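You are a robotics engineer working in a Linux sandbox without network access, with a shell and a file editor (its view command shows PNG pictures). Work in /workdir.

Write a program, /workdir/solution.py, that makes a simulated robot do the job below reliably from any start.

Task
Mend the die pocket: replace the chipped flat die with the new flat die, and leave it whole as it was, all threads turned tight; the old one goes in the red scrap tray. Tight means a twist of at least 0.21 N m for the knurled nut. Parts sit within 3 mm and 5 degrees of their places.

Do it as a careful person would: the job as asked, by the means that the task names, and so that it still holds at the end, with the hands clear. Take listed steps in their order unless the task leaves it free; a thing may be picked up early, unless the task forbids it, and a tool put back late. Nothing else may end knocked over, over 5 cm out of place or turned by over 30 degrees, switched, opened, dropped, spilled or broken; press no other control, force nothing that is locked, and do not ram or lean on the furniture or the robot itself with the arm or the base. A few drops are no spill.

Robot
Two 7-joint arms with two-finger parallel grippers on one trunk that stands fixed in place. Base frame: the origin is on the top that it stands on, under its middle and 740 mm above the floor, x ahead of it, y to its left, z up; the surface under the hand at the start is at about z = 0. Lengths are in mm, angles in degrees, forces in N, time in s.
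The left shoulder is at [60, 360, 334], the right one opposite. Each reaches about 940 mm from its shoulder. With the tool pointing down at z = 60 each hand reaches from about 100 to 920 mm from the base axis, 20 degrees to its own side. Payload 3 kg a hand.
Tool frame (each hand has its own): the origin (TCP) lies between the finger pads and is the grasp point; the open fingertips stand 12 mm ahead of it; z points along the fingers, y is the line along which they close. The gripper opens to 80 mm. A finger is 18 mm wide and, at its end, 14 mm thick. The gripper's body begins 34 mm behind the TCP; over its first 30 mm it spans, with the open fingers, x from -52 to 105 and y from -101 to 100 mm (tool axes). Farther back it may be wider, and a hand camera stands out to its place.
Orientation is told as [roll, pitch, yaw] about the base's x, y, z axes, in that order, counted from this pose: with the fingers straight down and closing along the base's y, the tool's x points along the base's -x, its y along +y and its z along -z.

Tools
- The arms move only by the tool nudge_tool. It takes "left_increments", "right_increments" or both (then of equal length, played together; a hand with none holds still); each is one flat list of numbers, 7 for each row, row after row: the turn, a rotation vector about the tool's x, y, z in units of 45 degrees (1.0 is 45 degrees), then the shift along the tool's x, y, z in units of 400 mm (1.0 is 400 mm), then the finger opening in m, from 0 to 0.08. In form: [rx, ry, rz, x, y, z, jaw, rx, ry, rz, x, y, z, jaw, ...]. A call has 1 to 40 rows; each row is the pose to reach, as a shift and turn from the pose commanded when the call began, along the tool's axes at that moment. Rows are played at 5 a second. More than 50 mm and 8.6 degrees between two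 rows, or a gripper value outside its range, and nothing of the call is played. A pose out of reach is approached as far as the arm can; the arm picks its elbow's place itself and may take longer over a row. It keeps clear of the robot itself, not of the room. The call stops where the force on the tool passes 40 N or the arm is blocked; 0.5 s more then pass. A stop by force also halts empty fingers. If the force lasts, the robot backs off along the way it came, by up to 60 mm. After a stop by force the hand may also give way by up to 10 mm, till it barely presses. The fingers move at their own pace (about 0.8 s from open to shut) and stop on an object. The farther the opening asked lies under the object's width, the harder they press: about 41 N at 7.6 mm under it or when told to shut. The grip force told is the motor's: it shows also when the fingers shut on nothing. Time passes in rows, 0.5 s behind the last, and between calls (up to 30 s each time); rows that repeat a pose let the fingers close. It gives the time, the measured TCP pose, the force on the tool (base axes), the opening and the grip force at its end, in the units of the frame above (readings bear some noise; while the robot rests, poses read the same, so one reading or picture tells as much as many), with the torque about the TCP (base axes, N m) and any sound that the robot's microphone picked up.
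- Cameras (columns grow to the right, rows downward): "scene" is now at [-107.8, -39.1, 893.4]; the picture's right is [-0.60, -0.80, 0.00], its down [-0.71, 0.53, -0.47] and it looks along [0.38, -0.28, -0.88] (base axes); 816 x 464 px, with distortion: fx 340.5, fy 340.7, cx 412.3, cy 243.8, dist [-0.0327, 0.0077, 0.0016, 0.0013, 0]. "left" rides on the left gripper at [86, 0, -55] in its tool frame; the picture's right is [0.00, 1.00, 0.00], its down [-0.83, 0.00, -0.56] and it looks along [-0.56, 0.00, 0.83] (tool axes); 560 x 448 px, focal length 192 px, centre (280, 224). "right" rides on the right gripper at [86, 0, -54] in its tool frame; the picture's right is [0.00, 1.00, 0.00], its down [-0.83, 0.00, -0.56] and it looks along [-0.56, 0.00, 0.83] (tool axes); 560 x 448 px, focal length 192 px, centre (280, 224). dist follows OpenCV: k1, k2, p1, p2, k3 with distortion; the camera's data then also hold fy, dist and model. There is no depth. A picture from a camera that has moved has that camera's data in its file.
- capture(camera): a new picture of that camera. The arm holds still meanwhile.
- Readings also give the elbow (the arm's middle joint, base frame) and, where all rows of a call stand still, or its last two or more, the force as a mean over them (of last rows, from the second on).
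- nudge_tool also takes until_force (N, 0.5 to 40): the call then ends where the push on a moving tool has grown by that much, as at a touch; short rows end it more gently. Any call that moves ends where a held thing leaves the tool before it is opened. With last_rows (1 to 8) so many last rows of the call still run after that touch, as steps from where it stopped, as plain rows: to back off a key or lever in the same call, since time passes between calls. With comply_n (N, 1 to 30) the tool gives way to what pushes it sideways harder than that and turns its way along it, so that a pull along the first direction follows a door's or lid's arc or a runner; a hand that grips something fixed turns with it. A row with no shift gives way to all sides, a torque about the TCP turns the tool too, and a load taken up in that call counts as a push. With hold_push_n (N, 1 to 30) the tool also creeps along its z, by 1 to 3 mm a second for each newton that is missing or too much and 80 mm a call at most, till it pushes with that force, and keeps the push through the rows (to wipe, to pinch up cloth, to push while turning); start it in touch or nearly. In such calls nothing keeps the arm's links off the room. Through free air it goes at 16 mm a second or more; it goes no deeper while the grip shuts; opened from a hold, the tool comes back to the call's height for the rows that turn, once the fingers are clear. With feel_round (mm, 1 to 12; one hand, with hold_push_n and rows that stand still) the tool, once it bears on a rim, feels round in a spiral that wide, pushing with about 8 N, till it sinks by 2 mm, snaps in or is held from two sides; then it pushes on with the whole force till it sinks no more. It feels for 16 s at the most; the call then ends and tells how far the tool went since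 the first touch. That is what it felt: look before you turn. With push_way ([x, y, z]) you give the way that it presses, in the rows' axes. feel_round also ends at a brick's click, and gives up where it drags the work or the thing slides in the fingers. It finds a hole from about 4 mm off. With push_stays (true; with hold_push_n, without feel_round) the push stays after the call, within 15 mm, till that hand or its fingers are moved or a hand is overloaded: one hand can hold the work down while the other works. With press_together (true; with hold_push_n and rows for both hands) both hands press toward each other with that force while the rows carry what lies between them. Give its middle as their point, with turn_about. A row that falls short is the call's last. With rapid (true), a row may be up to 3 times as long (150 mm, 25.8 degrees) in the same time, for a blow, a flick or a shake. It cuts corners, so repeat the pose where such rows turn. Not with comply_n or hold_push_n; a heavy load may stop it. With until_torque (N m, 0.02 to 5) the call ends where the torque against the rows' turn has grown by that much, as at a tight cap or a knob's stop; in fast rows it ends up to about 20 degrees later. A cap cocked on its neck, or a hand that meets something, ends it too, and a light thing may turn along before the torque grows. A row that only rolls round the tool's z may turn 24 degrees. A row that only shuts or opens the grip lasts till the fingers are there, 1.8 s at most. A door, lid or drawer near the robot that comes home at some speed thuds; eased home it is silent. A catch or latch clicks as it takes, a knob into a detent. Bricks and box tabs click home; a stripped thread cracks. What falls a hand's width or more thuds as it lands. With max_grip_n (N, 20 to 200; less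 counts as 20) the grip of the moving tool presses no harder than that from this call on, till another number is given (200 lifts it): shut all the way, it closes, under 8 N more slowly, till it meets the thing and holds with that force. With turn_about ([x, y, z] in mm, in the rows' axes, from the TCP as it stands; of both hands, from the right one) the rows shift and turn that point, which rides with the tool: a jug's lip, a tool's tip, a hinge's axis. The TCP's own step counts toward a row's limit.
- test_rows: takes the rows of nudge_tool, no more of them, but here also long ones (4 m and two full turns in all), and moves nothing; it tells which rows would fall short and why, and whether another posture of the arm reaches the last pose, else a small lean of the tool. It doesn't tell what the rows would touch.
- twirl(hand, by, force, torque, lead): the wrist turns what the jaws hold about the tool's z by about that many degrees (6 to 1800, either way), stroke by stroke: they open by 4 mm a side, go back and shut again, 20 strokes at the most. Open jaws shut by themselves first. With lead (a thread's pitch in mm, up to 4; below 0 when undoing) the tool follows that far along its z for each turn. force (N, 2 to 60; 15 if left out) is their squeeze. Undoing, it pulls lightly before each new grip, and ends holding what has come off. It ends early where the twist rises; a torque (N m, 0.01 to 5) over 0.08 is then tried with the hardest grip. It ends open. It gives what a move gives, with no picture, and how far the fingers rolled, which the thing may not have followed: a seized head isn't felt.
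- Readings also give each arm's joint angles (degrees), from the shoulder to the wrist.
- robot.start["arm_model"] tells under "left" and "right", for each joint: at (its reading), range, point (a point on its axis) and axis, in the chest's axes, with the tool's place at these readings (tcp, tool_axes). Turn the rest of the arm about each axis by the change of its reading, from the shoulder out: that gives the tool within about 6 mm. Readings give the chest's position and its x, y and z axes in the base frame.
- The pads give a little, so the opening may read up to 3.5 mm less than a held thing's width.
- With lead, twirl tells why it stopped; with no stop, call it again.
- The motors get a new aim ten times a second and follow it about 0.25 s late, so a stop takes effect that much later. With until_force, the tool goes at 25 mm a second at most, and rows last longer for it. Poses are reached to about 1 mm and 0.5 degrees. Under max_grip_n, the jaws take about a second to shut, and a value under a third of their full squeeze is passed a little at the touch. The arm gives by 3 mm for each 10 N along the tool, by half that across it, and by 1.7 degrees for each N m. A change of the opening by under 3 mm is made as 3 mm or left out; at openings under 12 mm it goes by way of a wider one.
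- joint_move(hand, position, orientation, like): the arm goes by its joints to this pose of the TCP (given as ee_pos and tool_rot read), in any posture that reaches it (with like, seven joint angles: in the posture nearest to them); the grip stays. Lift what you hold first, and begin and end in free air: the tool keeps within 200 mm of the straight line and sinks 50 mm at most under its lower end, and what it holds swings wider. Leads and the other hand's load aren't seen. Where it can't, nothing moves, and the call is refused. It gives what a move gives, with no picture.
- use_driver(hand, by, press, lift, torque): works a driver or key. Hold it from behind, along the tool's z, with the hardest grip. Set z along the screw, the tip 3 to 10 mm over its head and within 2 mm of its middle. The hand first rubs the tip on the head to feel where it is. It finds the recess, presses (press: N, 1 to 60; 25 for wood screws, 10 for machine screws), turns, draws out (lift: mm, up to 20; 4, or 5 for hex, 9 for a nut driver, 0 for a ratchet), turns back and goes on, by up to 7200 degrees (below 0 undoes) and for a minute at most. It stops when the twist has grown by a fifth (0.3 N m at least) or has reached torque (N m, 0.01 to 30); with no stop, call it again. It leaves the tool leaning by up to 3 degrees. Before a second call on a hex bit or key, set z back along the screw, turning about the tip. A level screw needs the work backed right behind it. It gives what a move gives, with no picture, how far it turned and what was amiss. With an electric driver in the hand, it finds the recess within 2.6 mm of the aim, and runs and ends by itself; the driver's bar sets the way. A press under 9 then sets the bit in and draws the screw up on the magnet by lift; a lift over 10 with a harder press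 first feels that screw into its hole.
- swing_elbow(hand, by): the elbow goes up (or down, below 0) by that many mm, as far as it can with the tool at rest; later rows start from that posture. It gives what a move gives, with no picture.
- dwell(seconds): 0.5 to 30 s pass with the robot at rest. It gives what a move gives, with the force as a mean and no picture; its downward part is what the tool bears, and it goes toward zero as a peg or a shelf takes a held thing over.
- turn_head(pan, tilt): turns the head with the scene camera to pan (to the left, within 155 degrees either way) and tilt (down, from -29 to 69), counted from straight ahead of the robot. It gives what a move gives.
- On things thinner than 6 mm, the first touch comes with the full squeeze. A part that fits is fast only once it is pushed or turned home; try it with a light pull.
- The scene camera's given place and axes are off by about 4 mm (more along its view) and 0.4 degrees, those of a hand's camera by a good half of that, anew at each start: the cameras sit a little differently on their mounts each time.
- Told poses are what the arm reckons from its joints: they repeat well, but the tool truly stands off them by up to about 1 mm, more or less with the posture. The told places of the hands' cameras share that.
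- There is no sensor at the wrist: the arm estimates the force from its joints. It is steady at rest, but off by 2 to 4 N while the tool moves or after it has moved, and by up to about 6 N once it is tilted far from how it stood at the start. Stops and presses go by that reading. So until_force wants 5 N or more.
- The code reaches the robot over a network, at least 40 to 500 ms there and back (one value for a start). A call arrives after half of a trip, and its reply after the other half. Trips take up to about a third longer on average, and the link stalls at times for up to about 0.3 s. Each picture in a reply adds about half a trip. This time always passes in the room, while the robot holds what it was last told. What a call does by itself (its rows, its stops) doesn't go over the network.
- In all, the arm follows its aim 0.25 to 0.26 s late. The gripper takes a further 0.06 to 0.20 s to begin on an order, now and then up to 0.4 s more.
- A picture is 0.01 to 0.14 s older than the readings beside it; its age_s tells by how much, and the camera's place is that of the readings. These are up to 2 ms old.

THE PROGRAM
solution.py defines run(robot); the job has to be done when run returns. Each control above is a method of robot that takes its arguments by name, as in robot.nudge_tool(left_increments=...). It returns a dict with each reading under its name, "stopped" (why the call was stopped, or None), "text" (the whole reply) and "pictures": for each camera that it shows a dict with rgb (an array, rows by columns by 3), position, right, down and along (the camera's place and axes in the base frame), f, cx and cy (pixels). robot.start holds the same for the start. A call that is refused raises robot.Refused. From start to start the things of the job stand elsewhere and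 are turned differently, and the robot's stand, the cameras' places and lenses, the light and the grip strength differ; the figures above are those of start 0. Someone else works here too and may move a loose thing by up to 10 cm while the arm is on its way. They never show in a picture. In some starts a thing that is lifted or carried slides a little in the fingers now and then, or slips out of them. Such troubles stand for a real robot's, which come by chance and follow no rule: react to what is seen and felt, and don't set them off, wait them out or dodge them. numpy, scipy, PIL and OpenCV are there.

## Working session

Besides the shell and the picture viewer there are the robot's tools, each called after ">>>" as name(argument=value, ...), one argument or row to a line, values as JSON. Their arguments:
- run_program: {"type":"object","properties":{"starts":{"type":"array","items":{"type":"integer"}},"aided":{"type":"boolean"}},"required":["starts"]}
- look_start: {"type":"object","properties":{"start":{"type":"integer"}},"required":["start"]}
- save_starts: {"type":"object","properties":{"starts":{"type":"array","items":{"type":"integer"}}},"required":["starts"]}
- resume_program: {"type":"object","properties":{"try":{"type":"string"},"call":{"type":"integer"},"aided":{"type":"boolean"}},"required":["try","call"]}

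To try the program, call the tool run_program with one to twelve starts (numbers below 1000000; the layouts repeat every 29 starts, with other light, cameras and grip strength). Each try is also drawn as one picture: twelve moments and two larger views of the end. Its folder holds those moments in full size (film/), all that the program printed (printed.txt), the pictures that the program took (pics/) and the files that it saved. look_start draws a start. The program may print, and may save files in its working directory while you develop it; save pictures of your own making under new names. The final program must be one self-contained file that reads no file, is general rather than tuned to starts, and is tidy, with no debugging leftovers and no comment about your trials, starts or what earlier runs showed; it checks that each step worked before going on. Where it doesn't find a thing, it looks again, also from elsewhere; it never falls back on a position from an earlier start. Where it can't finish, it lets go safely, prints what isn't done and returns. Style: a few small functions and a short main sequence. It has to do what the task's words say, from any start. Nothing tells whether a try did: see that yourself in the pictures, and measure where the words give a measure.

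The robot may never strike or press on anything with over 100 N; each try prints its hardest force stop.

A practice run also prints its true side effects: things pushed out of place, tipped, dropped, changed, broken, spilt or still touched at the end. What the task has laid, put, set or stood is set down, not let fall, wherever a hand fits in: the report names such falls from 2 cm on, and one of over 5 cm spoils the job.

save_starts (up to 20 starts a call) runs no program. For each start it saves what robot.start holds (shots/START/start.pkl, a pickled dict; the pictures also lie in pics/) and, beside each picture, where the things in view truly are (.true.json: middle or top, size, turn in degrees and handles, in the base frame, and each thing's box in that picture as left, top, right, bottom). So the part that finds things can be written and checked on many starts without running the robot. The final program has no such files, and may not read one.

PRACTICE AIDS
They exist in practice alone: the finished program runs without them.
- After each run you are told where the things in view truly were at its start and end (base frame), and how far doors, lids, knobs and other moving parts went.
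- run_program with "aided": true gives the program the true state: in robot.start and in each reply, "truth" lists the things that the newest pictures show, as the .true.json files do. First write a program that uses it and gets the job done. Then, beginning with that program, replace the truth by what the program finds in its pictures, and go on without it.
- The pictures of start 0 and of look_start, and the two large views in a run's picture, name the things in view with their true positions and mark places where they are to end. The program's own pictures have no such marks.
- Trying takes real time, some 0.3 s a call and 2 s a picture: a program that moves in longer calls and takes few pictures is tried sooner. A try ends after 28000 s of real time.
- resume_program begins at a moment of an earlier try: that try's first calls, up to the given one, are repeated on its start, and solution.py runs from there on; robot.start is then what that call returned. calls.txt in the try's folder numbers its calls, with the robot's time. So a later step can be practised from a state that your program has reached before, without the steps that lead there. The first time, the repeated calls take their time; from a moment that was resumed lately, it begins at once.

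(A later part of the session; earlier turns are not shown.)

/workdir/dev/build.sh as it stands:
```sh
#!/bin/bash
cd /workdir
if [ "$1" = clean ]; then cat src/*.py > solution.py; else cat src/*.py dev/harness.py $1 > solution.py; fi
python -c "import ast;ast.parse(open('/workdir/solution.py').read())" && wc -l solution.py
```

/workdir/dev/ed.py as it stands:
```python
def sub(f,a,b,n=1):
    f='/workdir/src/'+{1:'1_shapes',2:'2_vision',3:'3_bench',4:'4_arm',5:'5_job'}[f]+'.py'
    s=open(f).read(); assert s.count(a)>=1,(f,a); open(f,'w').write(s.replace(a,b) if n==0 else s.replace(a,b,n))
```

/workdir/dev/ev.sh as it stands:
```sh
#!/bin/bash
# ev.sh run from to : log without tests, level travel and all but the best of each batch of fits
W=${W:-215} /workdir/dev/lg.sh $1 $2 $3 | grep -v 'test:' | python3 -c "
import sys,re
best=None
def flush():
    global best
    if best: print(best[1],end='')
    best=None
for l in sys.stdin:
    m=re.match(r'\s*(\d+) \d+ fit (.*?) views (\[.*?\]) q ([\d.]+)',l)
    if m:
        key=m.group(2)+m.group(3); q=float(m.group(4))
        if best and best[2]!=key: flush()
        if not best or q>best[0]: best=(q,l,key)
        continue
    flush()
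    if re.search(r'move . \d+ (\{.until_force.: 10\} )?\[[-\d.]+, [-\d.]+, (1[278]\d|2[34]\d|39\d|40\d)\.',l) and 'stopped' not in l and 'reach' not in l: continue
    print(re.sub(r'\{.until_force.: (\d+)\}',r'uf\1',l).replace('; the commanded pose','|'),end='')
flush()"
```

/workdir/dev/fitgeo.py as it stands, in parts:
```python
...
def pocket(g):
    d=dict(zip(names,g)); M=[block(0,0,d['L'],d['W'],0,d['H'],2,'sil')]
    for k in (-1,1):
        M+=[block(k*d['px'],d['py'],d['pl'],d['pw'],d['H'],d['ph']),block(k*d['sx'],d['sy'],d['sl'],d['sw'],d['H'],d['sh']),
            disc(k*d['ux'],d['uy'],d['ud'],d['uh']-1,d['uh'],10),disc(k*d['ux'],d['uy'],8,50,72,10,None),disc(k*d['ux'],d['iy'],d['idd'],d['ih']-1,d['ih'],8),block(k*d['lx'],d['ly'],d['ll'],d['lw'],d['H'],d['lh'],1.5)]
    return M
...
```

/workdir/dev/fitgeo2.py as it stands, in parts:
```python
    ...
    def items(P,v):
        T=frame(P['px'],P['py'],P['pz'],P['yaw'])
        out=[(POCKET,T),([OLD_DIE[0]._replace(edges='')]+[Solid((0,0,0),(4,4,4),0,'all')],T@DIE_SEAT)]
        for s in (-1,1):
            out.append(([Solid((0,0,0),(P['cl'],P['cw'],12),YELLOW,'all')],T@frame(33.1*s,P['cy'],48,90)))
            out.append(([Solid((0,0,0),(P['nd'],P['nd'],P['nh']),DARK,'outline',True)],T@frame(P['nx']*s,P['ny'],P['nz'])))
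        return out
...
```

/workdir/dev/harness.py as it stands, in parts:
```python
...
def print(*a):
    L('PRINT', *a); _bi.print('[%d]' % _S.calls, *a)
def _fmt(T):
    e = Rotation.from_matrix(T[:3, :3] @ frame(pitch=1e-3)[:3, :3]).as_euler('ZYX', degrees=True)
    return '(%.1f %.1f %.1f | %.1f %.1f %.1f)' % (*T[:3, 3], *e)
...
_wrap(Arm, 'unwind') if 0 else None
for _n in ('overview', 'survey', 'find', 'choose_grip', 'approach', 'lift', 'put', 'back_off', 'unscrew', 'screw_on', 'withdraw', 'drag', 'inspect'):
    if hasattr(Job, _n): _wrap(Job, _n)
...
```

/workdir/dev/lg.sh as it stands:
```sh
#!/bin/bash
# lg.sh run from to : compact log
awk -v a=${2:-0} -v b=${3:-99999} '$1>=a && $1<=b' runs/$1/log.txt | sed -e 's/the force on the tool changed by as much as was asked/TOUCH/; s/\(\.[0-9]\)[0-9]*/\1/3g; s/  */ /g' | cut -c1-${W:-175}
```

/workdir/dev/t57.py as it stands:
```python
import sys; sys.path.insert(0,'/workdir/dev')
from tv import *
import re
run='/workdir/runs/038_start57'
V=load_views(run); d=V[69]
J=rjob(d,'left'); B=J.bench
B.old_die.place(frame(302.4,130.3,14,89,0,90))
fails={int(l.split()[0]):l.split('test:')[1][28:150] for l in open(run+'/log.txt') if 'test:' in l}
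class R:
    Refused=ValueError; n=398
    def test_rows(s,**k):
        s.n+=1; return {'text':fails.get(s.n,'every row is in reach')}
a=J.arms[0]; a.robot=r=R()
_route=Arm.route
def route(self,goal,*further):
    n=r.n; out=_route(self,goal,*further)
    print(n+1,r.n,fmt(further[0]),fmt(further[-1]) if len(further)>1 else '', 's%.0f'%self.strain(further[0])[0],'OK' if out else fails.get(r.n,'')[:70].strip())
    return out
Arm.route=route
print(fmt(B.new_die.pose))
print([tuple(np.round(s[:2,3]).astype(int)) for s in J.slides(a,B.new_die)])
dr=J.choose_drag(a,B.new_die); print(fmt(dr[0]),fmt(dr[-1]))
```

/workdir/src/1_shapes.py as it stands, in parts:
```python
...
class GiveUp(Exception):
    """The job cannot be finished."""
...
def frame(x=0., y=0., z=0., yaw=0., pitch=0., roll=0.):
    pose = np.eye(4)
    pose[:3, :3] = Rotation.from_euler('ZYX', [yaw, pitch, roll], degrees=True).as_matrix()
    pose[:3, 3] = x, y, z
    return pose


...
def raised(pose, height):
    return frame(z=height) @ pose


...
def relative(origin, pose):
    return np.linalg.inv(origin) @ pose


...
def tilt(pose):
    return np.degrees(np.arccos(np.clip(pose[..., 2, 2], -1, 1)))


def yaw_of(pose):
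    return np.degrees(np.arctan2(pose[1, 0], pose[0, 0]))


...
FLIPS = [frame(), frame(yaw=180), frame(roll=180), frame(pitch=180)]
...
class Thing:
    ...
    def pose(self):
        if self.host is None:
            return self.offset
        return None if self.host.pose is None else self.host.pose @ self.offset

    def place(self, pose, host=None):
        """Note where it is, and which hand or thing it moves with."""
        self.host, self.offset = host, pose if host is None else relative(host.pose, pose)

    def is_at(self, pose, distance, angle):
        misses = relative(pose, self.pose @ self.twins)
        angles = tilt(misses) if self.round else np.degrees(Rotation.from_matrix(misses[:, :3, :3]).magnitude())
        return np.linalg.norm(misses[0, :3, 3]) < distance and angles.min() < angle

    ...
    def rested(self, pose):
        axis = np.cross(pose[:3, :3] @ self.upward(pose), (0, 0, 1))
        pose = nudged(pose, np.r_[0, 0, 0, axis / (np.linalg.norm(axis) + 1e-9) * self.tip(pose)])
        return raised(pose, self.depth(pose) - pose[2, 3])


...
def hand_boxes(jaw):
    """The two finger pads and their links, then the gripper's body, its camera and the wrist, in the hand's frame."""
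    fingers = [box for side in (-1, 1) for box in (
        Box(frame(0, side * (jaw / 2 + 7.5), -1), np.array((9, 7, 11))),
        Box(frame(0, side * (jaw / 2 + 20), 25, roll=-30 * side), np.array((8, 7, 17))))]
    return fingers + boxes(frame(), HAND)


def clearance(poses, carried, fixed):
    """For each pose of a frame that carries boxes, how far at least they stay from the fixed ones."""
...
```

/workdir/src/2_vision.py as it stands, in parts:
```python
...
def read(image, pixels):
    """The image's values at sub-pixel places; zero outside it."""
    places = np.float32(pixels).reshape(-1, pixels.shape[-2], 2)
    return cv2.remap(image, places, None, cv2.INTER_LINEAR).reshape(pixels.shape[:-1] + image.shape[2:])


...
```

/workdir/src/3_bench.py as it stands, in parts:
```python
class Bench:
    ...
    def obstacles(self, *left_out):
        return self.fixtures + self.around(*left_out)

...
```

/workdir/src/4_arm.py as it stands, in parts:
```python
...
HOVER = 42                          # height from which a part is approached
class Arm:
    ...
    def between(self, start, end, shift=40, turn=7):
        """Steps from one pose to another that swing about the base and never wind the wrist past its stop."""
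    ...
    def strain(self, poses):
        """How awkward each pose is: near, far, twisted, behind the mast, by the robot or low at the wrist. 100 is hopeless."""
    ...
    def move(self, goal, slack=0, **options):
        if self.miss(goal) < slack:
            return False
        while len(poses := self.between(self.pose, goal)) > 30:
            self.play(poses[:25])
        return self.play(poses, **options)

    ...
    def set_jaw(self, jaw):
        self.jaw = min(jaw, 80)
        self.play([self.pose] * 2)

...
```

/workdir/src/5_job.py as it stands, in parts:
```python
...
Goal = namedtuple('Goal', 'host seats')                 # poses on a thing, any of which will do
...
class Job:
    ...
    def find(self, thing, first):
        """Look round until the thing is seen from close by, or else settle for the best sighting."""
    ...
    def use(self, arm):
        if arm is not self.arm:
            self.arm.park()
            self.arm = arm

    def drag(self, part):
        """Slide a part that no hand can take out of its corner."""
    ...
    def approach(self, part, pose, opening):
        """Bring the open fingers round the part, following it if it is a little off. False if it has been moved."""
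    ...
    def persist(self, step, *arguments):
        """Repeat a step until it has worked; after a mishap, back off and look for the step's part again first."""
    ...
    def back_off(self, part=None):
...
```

```bash
cd /workdir && cat runs/038_start36/printed.txt | cut -c1-160 | head -30; W=190 dev/ev.sh 038_start36 200 370 | grep -v 'move [lr] [0-9]* \[' | head -50; python3 - <<'EOF'
import json,glob
for x in glob.glob('/workdir/shots/8/pics/*scene*.true.json'):
    d=json.load(open(x))
    for t in (d if isinstance(d,list) else d['things']): print(t)
EOF
```

```text
[213] DROP clamp (479.0 363.1 250.0 | -3.9 0.0 0.0)
[215] Trying again: the clamp slipped out of the fingers.
[369] Stopped: the clamp is nowhere to be seen. Not done: lay a clamp aside; put the chipped die in the scrap tray; put the new die in its place; put the clamp 
calls 374 views 63 tests 117 clock 671 wall 454 cpu 82
 202 370 move l 4 uf10 [259.4, -153.6, 105.7] [-0.3, -0.1, -37.3] F [0.1, -1.4, -1.5] Mz 0.0 gap 42.7 0.0 J 49 23 19 127 -14 32 41 
 203 370 fit die pocket views [28] q 0.86 (266.3 -116.4 8.0 | -127.3 0.0 0.0) moved [ 0.1 -0.1 0. ] ERR [-0.7 0.6 -0. ] yaw -0.3 tilt 0 
 203 370 fit clamp views [28] q 1.00 (260.4 -153.5 56.0 | -37.1 0.0 0.0) moved [ 0.5 -0.4 0. ] ERR [-0.6 0.5 -0. ] yaw -0.1 tilt 0 
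 205 374 move l 2 uf10 [260.1, -152.9, 63.4] [0.1, 0.2, -36.8] F [-1.2, -0.5, 0.5] Mz -0.0 gap 42.7 0.1 J 51 29 16 126 -17 28 44 
 206 374 fit clamp views [29] q 1.00 (260.4 -153.7 56.0 | -37.2 0.0 0.0) moved [ 0.1 -0.2 0. ] ERR [-0.6 0.3 -0. ] yaw -0.2 tilt 0 
 206 374 LIFT clamp 26.4
 208 378 move l 2 uf22 [260.2, -153.1, 104.9] [0.1, 0.2, -36.8] F [-1.2, -1.0, -2.3] Mz -0.1 gap 25.7 36.8 J 49 23 19 127 -14 32 41 
 209 378 fit clamp views [30] q 0.97 (260.9 -153.8 97.0 | -37.2 -0.7 0.0) moved [ 0.1 -0.2 -0.5] ERR [-0.1 0.2 -1. ] yaw -0.2 tilt 0 hold (1.0 -0.1 -7.9 | -0.4 -0.9 -0.1)
 209 378 PUT clamp Goal(host=None, seats=[])
 213 381 PRINT DROP clamp (479.0 363.1 250.0 | -3.9 0.0 0.0)
 215 388 PRINT Trying again: the clamp slipped out of the fingers.
 215 388 BACK_OFF clamp
 217 390 fit clamp views [31] q 0.00 (260.4 -153.7 56.0 | -37.2 0.0 0.0) moved [0. 0. 0.] ERR [ 100.4 -212.7 50. ] yaw 22.8 tilt 0 
 217 390 FIND clamp (480.0 363.0 248.9 | -3.9 -0.1 -0.1)
 234 412 fit clamp views [32, 33, 34, 35] q 0.37 (501.9 360.7 5.9 | 83.6 16.2 -66.3) moved [ 2.4 1.4 -4.9] ERR [-4.1 8.7 -1.1] yaw 131.6 tilt 180 
 234 412 OVERVIEW
 260 470 fit scrap tray views [36, 37, 38, 39] q 0.79 (301.2 131.4 13.0 | 89.7 0.0 0.0) moved [1.9 0.9 0. ] ERR [ 1.2 1.4 -0. ] yaw 179.7 tilt 0 
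 260 470 fit clamp views [36, 37, 38, 39] q 0.94 (514.0 372.1 6.0 | 36.1 0.0 0.0) moved [-8.9 -6.2 0. ] ERR [ 8. 20.1 -1. ] yaw 84.1 tilt 180 
 276 492 fit clamp views [40, 41, 42, 43] q 0.19 (400.1 124.4 74.9 | -151.5 -41.7 -26.0) moved [-8.2 9.6 1.7] ERR [240.1 65.4 68.9] yaw -91.5 tilt 0 
 296 518 fit die pocket views [44, 45, 46, 47] q 0.80 (267.2 -117.1 8.0 | -127.4 0.0 -0.0) moved [ 1. -0.7 0. ] ERR [ 0.2 -0.1 -0. ] yaw -0.4 tilt 0 
 296 518 fit clamp views [44, 45, 46, 47] q 0.35 (306.3 124.1 86.2 | -124.1 -12.4 163.4) moved [ -5. 7.1 -10. ] ERR [146.3 65.1 80.2] yaw -64.1 tilt 0 
 312 545 fit die pocket views [48, 49, 50, 51] q 0.84 (266.3 -117.1 8.0 | -127.0 0.0 0.0) moved [-1. -0. 0.] ERR [-0.7 -0.1 -0. ] yaw -0.0 tilt 0 
 312 545 fit scrap tray views [48, 49, 50, 51] q 0.77 (298.3 133.4 13.0 | 90.1 0.0 0.0) moved [-2.9 2. 0. ] ERR [-1.7 3.4 -0. ] yaw -179.9 tilt 0 
 312 545 fit clamp views [48, 49, 50, 51] q 0.51 (512.5 329.2 14.9 | -16.1 -2.0 -23.2) moved [11.3 -5.4 -1. ] ERR [ 6.5 -22.8 7.9] yaw 31.9 tilt 180 
 335 588 fit scrap tray views [52, 53, 54, 55] q 0.82 (299.5 128.3 13.0 | 89.9 0.0 -0.0) moved [ 1.2 -5.1 0. ] ERR [-0.5 -1.7 -0. ] yaw 179.9 tilt 0 
 335 588 fit clamp views [52, 53, 54, 55] q 0.46 (512.6 361.9 6.0 | 172.5 0.0 0.0) moved [ 0.5 -0.3 0. ] ERR [ 6.6 9.9 -1. ] yaw -139.5 tilt 180 
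 353 620 fit clamp views [56, 57, 58, 59] q 0.17 (423.0 108.3 80.3 | 73.8 57.3 34.5) moved [ 2.1 2.1 -2.4] ERR [ -83. -243.7 73.3] yaw 121.8 tilt 180 
 369 648 fit clamp views [60, 61, 62, 63] q 0.73 (505.0 336.4 6.0 | -142.1 0.0 0.0) moved [ 12.9 -17.9 0. ] ERR [ -1. -15.6 -1. ] yaw -94.1 tilt 180 
 369 648 PRINT Stopped: the clamp is nowhere to be seen. Not done: lay a clamp aside; put the chipped die in the scrap tray; put the new die in its place; put the clamp in its place; put the
 369 648 WITHDRAW
 369 648 BACK_OFF
{'name': 'die pocket', 'centre': [237.0, -116.0, 37.0], 'size': [150.0, 92.0, 74.0], 'yaw': -106.0, 'tilt': 0, 'foot_top_z': [0.0, 74.0], 'box': [370, 268, 439, 314]}
{'name': 'flat die', 'centre': [448.0, -421.0, 17.0], 'size': [90.0, 20.0, 34.0], 'yaw': -17.0, 'tilt': 0, 'foot_top_z': [0.0, 34.0], 'box': [481, 164, 495, 200]}
{'name': 'die clamp', 'centre': [263.0, -89.0, 56.0], 'size': [26.0, 50.0, 12.0], 'yaw': -106.0, 'tilt': 0, 'foot_top_z': [50.0, 62.0], 'box': [381, 266, 394, 290]}
{'name': 'die clamp', 'centre': [245.0, -152.0, 56.0], 'size': [26.0, 50.0, 12.0], 'yaw': -106.0, 'tilt': 0, 'foot_top_z': [50.0, 62.0], 'box': [411, 264, 425, 288]}
{'name': 'knurled nut', 'centre': [262.0, -88.0, 70.0], 'size': [28.0, 28.0, 16.0], 'yaw': -106.0, 'tilt': 0, 'foot_top_z': [62.0, 78.0], 'box': [381, 268, 394, 282]}
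{'name': 'knurled nut', 'centre': [244.0, -152.0, 70.0], 'size': [28.0, 28.0, 16.0], 'yaw': -106.0, 'tilt': 0, 'foot_top_z': [62.0, 78.0], 'box': [411, 267, 425, 280]}
{'name': 'chipped flat die', 'centre': [232.0, -114.0, 33.0], 'size': [90.0, 20.0, 34.0], 'yaw': -106.0, 'tilt': 0, 'foot_top_z': [16.0, 50.0], 'box': [383, 283, 425, 298]}
{'name': 'red scrap tray', 'top': [400.0, 80.0, 4.0], 'size': [148.0, 88.0], 'yaw': -90.0}
{'name': 'leaflet', 'centre': [643.0, -174.0, 133.0], 'size': [420.0, 193.0, 265.0], 'yaw': -92.0, 'tilt': 0, 'foot_top_z': [0.0, 265.0], 'box': [272, 50, 459, 204]}
{'name': 'scrap tray', 'centre': [400.0, 80.0, 15.0], 'size': [160.0, 100.0, 30.0], 'yaw': -90.0, 'tilt': 0, 'foot_top_z': [0.0, 30.0], 'box': [264, 227, 342, 289]}
{'name': 'job card', 'centre': [660.0, 270.0, 0.0], 'size': [105.0, 148.0, 1.0], 'yaw': -103.0, 'tilt': 0, 'foot_top_z': [0.0, 1.0], 'box': [187, 174, 234, 225]}
```

```bash
cd /workdir && cat dev/show.py; python3 dev/show.py 038_start36 4 32 33 34 35
```

```text
# show.py RUN thing_index views... : overlay the believed pose of a thing
import sys; sys.path.insert(0,'/workdir/dev')
from tv import *
run='/workdir/runs/'+sys.argv[1]; k=int(sys.argv[2]); D=load_views(run); ims=[]
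zoom=float(os.environ.get('Z',1))
for n in map(int,sys.argv[3:]):
    d=D[n]; v=rview(d); B=rbench(d); th=B.things[k]
    T=th.pose
    if os.environ.get('NEXT'): T=D[n+1]['things'][k]
    items=[(th,T)] if T is not None else []
    if zoom>1:
        c=v.project(T[None,:3,3])[0]; w,h=int(280/zoom),int(224/zoom); x0=int(np.clip(c[0]-w,0,560-2*w)); y0=int(np.clip(c[1]-h,0,448-2*h))
        ims.append(overlay(v,items,B.around(th),(x0,y0,x0+2*w,y0+2*h),zoom,str(n)))
    else: ims.append(overlay(v,items,B.around(th),z=1,text=str(n)))
ims=[cv2.resize(i,(560,448)) for i in ims]
while len(ims)%2 and len(ims)>1: ims.append(0*ims[0])
im=np.vstack([np.hstack(ims[i:i+2]) for i in range(0,len(ims),2)])
cv2.imwrite('/workdir/dev/m0.png',im[...,::-1])
```

View /workdir/dev/m0.png

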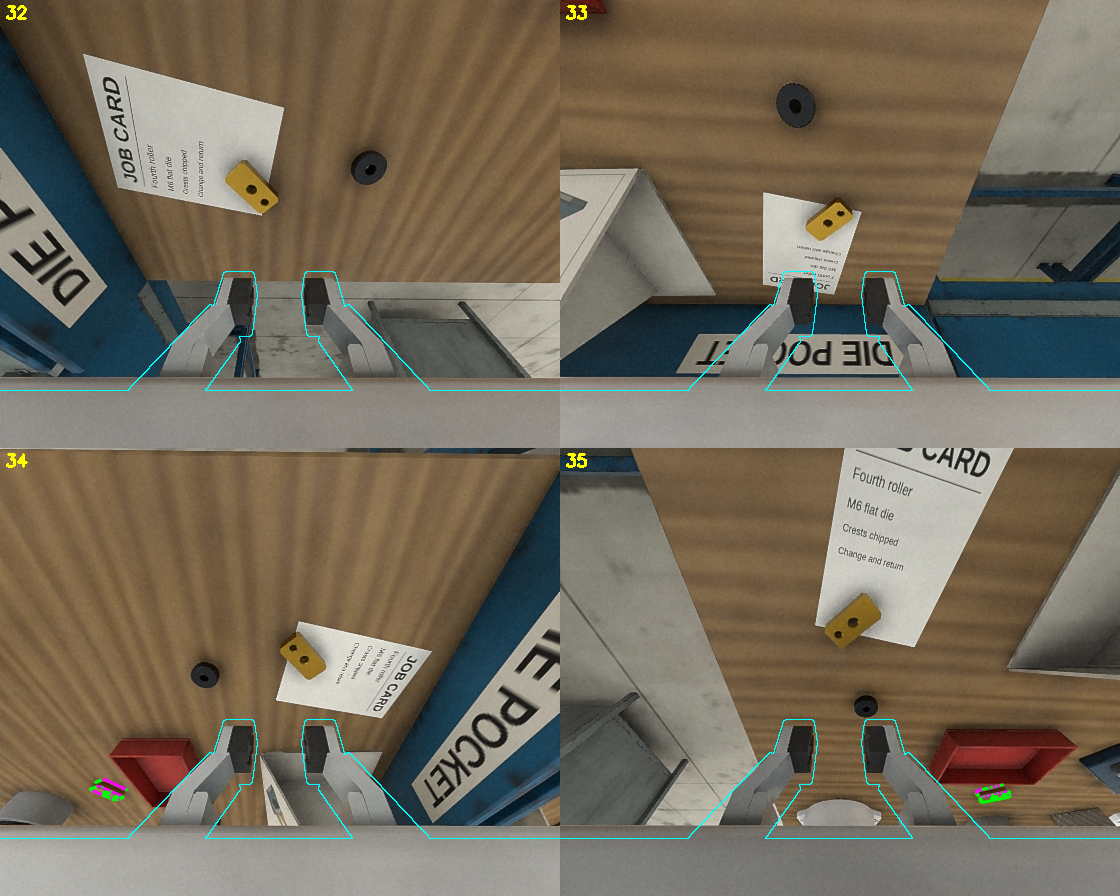

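```bash
cd /workdir && python3 - <<'EOF'
import glob,pickle,re,numpy as np,os
for run in sorted(glob.glob('runs/0[23]*_start*')):
    if not os.path.exists(run+'/views.pkl'): continue
    seq={}
    with open(run+'/views.pkl','rb') as f:
        while True:
            try: d=pickle.load(f)
            except EOFError: break
            for t in d['truth']:
                if t['name'] in('scrap tray','die pocket','job card','leaflet') and 'centre' in t: seq.setdefault(t['name'],[]).append((d['call'],np.array(t['centre'][:2]),t['yaw']))
    pr=open(run+'/printed.txt').read()
    slips=[(int(a),b) for a,b in re.findall(r'\[(\d+)\] Trying again: the (.*?) slipped',pr)]
    for n,s in seq.items():
        for a,b in zip(s,s[1:]):
            if np.linalg.norm(a[1]-b[1])>12:
                print(run[5:],n,a[0],b[0],np.round(b[1]-a[1]),b[2]-a[2],[x for x in slips if a[0]-5<=x[0]<=b[0]+3], 'inj' if 'DROP' in pr else '')
                break
EOF
```

```text
035_start54 scrap tray 256 264 [ 1. 18.] 3.0 [(262, 'chipped die')] inj
035_start61 job card 65 207 [ 260. -880.] 180.0 [(115, 'nut')] inj
035_start67 scrap tray 258 280 [ 3. 16.] -1.0 [(278, 'chipped die')] inj
036_start14 job card 257 374 [ 260. -880.] 180.0 [] inj
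036_start28 scrap tray 246 254 [ 5. 59.] -4.0 [(252, 'chipped die')] inj
036_start28 leaflet 357 357 [ 298. -107.] 185.0 [] inj
036_start44 scrap tray 236 244 [ 2. 40.] 1.0 [(242, 'chipped die')] inj
036_start62 job card 436 444 [  7. -11.] 5.0 [(442, 'clamp')] inj
036_start9 scrap tray 253 274 [14. 49.] -6.0 [(272, 'chipped die')] inj
038_start28 scrap tray 257 265 [-9. 44.] -2.0 [(263, 'chipped die')] inj
038_start51 leaflet 350 358 [34.  9.] 8.0 [(356, 'new die')] inj
038_start57 leaflet 58 58 [ 298. -107.] 185.0 [] inj
038_start8 scrap tray 250 258 [ 35. 161.] -22.0 [(256, 'chipped die')] inj
038_start9 scrap tray 272 293 [ 1. 12.] -4.0 [(291, 'chipped die')] inj
```

```bash
cd /workdir && rm -rf /tmp/src_bak4 && cp -r src /tmp/src_bak4 && cat dev/ed.py && python3 - <<'EOF'
import sys; sys.path.insert(0,'dev')
from ed import sub
sub(5,'''        hands, options = poses[np.argsort(costs + 3 * tilt(poses))[:24]], []
''','''        options = []
''')
sub(5,'''                room = clearance(shifts[-1] @ hands, hand_boxes(widths.min() + 16), self.bench.obstacles(part)[1:])
                sideways = abs(np.sin(np.radians(way - yaw_of(part.pose)))) * (part.half[0] - part.half[1])
                cramp = (arm.strain(shifts[-1] @ hands) + 4 * (15 - room).clip(0)).min()
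                rut = sum(np.linalg.norm((shifts[-1] @ part.pose)[:3, 3] - used) < 40 for used in part.trail)
                options.append((cramp + 3 * sideways + 40 * rut + length / 5, shifts[-1]))
        return [shift for cost, shift in sorted(options, key=lambda option: option[0]) if cost < 200]
''','''                hands, end = shifts[-1] @ poses, (shifts[-1] @ part.pose)[:3, 3]
                cramps = arm.strain(hands) + (costs - costs.min()) / 2
                best = cramps.argsort()[:24]
                room = clearance(hands[best], hand_boxes(widths.min() + 16), self.bench.obstacles(part)[1:])
                cramp = (cramps[best] + 4 * (15 - room).clip(0)).min() + max(120 - end[0], 0)     # not toward the robot
                sideways = abs(np.sin(np.radians(way - yaw_of(part.pose)))) * (part.half[0] - part.half[1])
                rut = sum(np.linalg.norm(end - used) < 40 for used in part.trail)
                options.append((cramp + 3 * sideways + 40 * rut + length / 5, shifts[-1]))
        return [shift for cost, shift in sorted(options, key=lambda option: option[0]) if cost < 280]
''')
sub(5,'(np.clip(height - 4, 4, 21), height + 4)','(np.clip(height - 4, 4, 21), height + 5.5)')
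sub(5,'+ distance / 10 + 1000','+ distance / 4 + 1000')
sub(5,'''            if grip is None:
                self.drag(part)
''','''            if grip is None and part.fell and part.host is goal.host is self.bench.tray:
                part.fell = False       # no hand fits in to set it down anew
            elif grip is None:
                self.drag(part)
''')
sub(5,'if not arm.load and arm.gap > 3:','if not arm.load and arm.gap > 1.5:')
sub(5,'''    def inspect(self):
''','''    def choose_shove(self, home):
        """A hold on the tray's wall by which a hand can slide it to this pose."""
        tray = self.bench.tray
        holds = [frame(yaw=yaw) @ frame(along, tray.half[yaw % 180 == 0] - 3, 8) @ flip
                 for yaw, along, flip in product(range(0, 360, 90), (0, 20, -20), FLIPS[:2])]
        for arm in self.arms:
            self.use(arm)
            for hold in sorted(holds, key=lambda hold: arm.strain([tray.pose @ hold, home @ hold]).max()):
                path = [tray.pose @ hold, *arm.between(tray.pose @ hold, home @ hold)]
                if (arm.room(path[0], 24) > 2 and arm.room(path, 24, tray, self.bench.old_die).min() > 2
                        and arm.route(raised(path[0], HOVER), *path)):
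                    return hold
        raise GiveUp('no hand can slide the scrap tray back')

    def return_tray(self):
        """Slide the tray back if a part that slipped has knocked it aside."""
        tray = self.bench.tray
        if not any(arm.slips for arm in self.arms):
            return True
        self.find(tray, tray.pose)
        if tray.is_at(self.tray_home, 25, 15):
            return True
        home = max(self.tray_home @ tray.twins, key=lambda pose: relative(pose, tray.pose)[0, 0])
        hold = self.choose_shove(home)
        if self.approach(tray, tray.pose @ hold, 24):
            self.arm.set_jaw(0)
            self.arm.move(home @ hold, until_force=12)
            tray.place(frame(*(self.arm.pose @ np.linalg.inv(hold))[:2, 3], home[2, 3], yaw_of(self.arm.pose @ np.linalg.inv(hold))))
            self.arm.set_jaw(24)
            self.back_off()
        return False

    def inspect(self):
''')
sub(5,'''        self.arm = self.arms[0]

    # ------------------------------------------------------------ looking''','''        self.arm, self.tray_home = self.arms[0], None

    # ------------------------------------------------------------ looking''')
sub(5,'''            self.find(thing, thing.pose)
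        return True
''','''            self.find(thing, thing.pose)
        self.tray_home = bench.tray.pose
        return True
''')
sub(5,"steps += [('check the whole pocket', job.inspect)]","steps += [('check the whole pocket', job.inspect), ('leave the scrap tray in its place', job.return_tray)]")
sub(4,'''        self.snags = []             # poses at which the hand was held up
''','''        self.snags = []             # poses at which the hand was held up
        self.slips = 0              # how often it has lost its load
''')
sub(4,'''            part.fell = True
''','''            part.fell, self.slips = True, self.slips + 1
''')
EOF
python3 dev/t57.py 2>&1 | sed 's/np.int64//g' | cut -c1-1200 | sed -n '2p'; cat dev/p_drag.py
```

```text
def sub(f,a,b,n=1):
    f='/workdir/src/'+{1:'1_shapes',2:'2_vision',3:'3_bench',4:'4_arm',5:'5_job'}[f]+'.py'
    s=open(f).read(); assert s.count(a)>=1,(f,a); open(f,'w').write(s.replace(a,b) if n==0 else s.replace(a,b,n))
[((145), (-39)), ((150), (0)), ((97), (-26)), ((100), (0)), ((97), (26)), ((0), (100)), ((-26), (97)), ((87), (50)), ((-50), (87)), ((0), (60)), ((-26), (15)), ((-39), (145)), ((-52), (30)), ((-16), (58)), ((-42), (42)), ((-29), (8)), ((16), (58)), ((-30), (52)), ((-58), (16)), ((30), (52)), ((-71), (71)), ((58), (-16))]
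def _run(robot):
    job = Job(robot); bench = job.bench
    in_tray = Goal(bench.tray, [frame(x, 0, z, yaw, roll=roll) for (z, roll), yaw, x in product(((8, 0), (1, 90)), (0, 25, -25), (0, 18, -18))])
    try:
        job.persist(job.survey)
        job.persist(job.carry, bench.new_die, in_tray)
        print('done')
    except GiveUp as e: print('GIVEUP', e)
    job.persist(job.withdraw)
```

```bash
cd /workdir && python3 - <<'EOF'
import sys; sys.path.insert(0,'dev')
from ed import sub
sub(5,"tray.place(frame(*(self.arm.pose @ np.linalg.inv(hold))[:2, 3], home[2, 3], yaw_of(self.arm.pose @ np.linalg.inv(hold))))","tray.place(tray.rested(self.arm.pose @ np.linalg.inv(hold)))")
sub(5,"steps += [('check the whole pocket', job.inspect), ('leave the scrap tray in its place', job.return_tray)]","steps += [('leave the scrap tray in its place', job.return_tray), ('check the whole pocket', job.inspect)]")
EOF
sed -i "s/'drag', 'inspect')/'drag', 'inspect', 'return_tray', 'choose_shove')/" dev/harness.py
cat > dev/p_tray.py <<'EOF'
def _run(robot):
    job = Job(robot); bench = job.bench
    in_tray = Goal(bench.tray, [frame(x, 0, z, yaw, roll=roll) for (z, roll), yaw, x in product(((8, 0), (1, 90)), (0, 25, -25), (0, 18, -18))])
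    try:
        job.persist(job.survey)
        job.persist(job.carry, bench.new_die, in_tray)
        print('die in tray')
        bench.old_die, bench.new_die = bench.new_die, bench.old_die
        job.arm.slips = 1
        home = job.tray_home
        away = (home - bench.pocket.pose)[:2, 3]; away = away / np.linalg.norm(away) * 110
        job.tray_home = frame(*away) @ home @ frame(yaw=25)
        job.persist(job.return_tray)
        print('tray away', _fmt(bench.tray.pose), _fmt(job.tray_home))
        job.tray_home = home
        job.persist(job.return_tray)
        print('tray back', _fmt(bench.tray.pose), _fmt(job.tray_home))
    except GiveUp as e: print('GIVEUP', e)
    job.persist(job.withdraw)
EOF
dev/build.sh dev/p_tray.py; (python3 dev/sim.py $(seq 0 14) > /tmp/simA.txt 2>&1 &) ; (V=1 python3 dev/sim.py $(seq 15 28) > /tmp/simB.txt 2>&1 &)
```

```text
1408 solution.py
```

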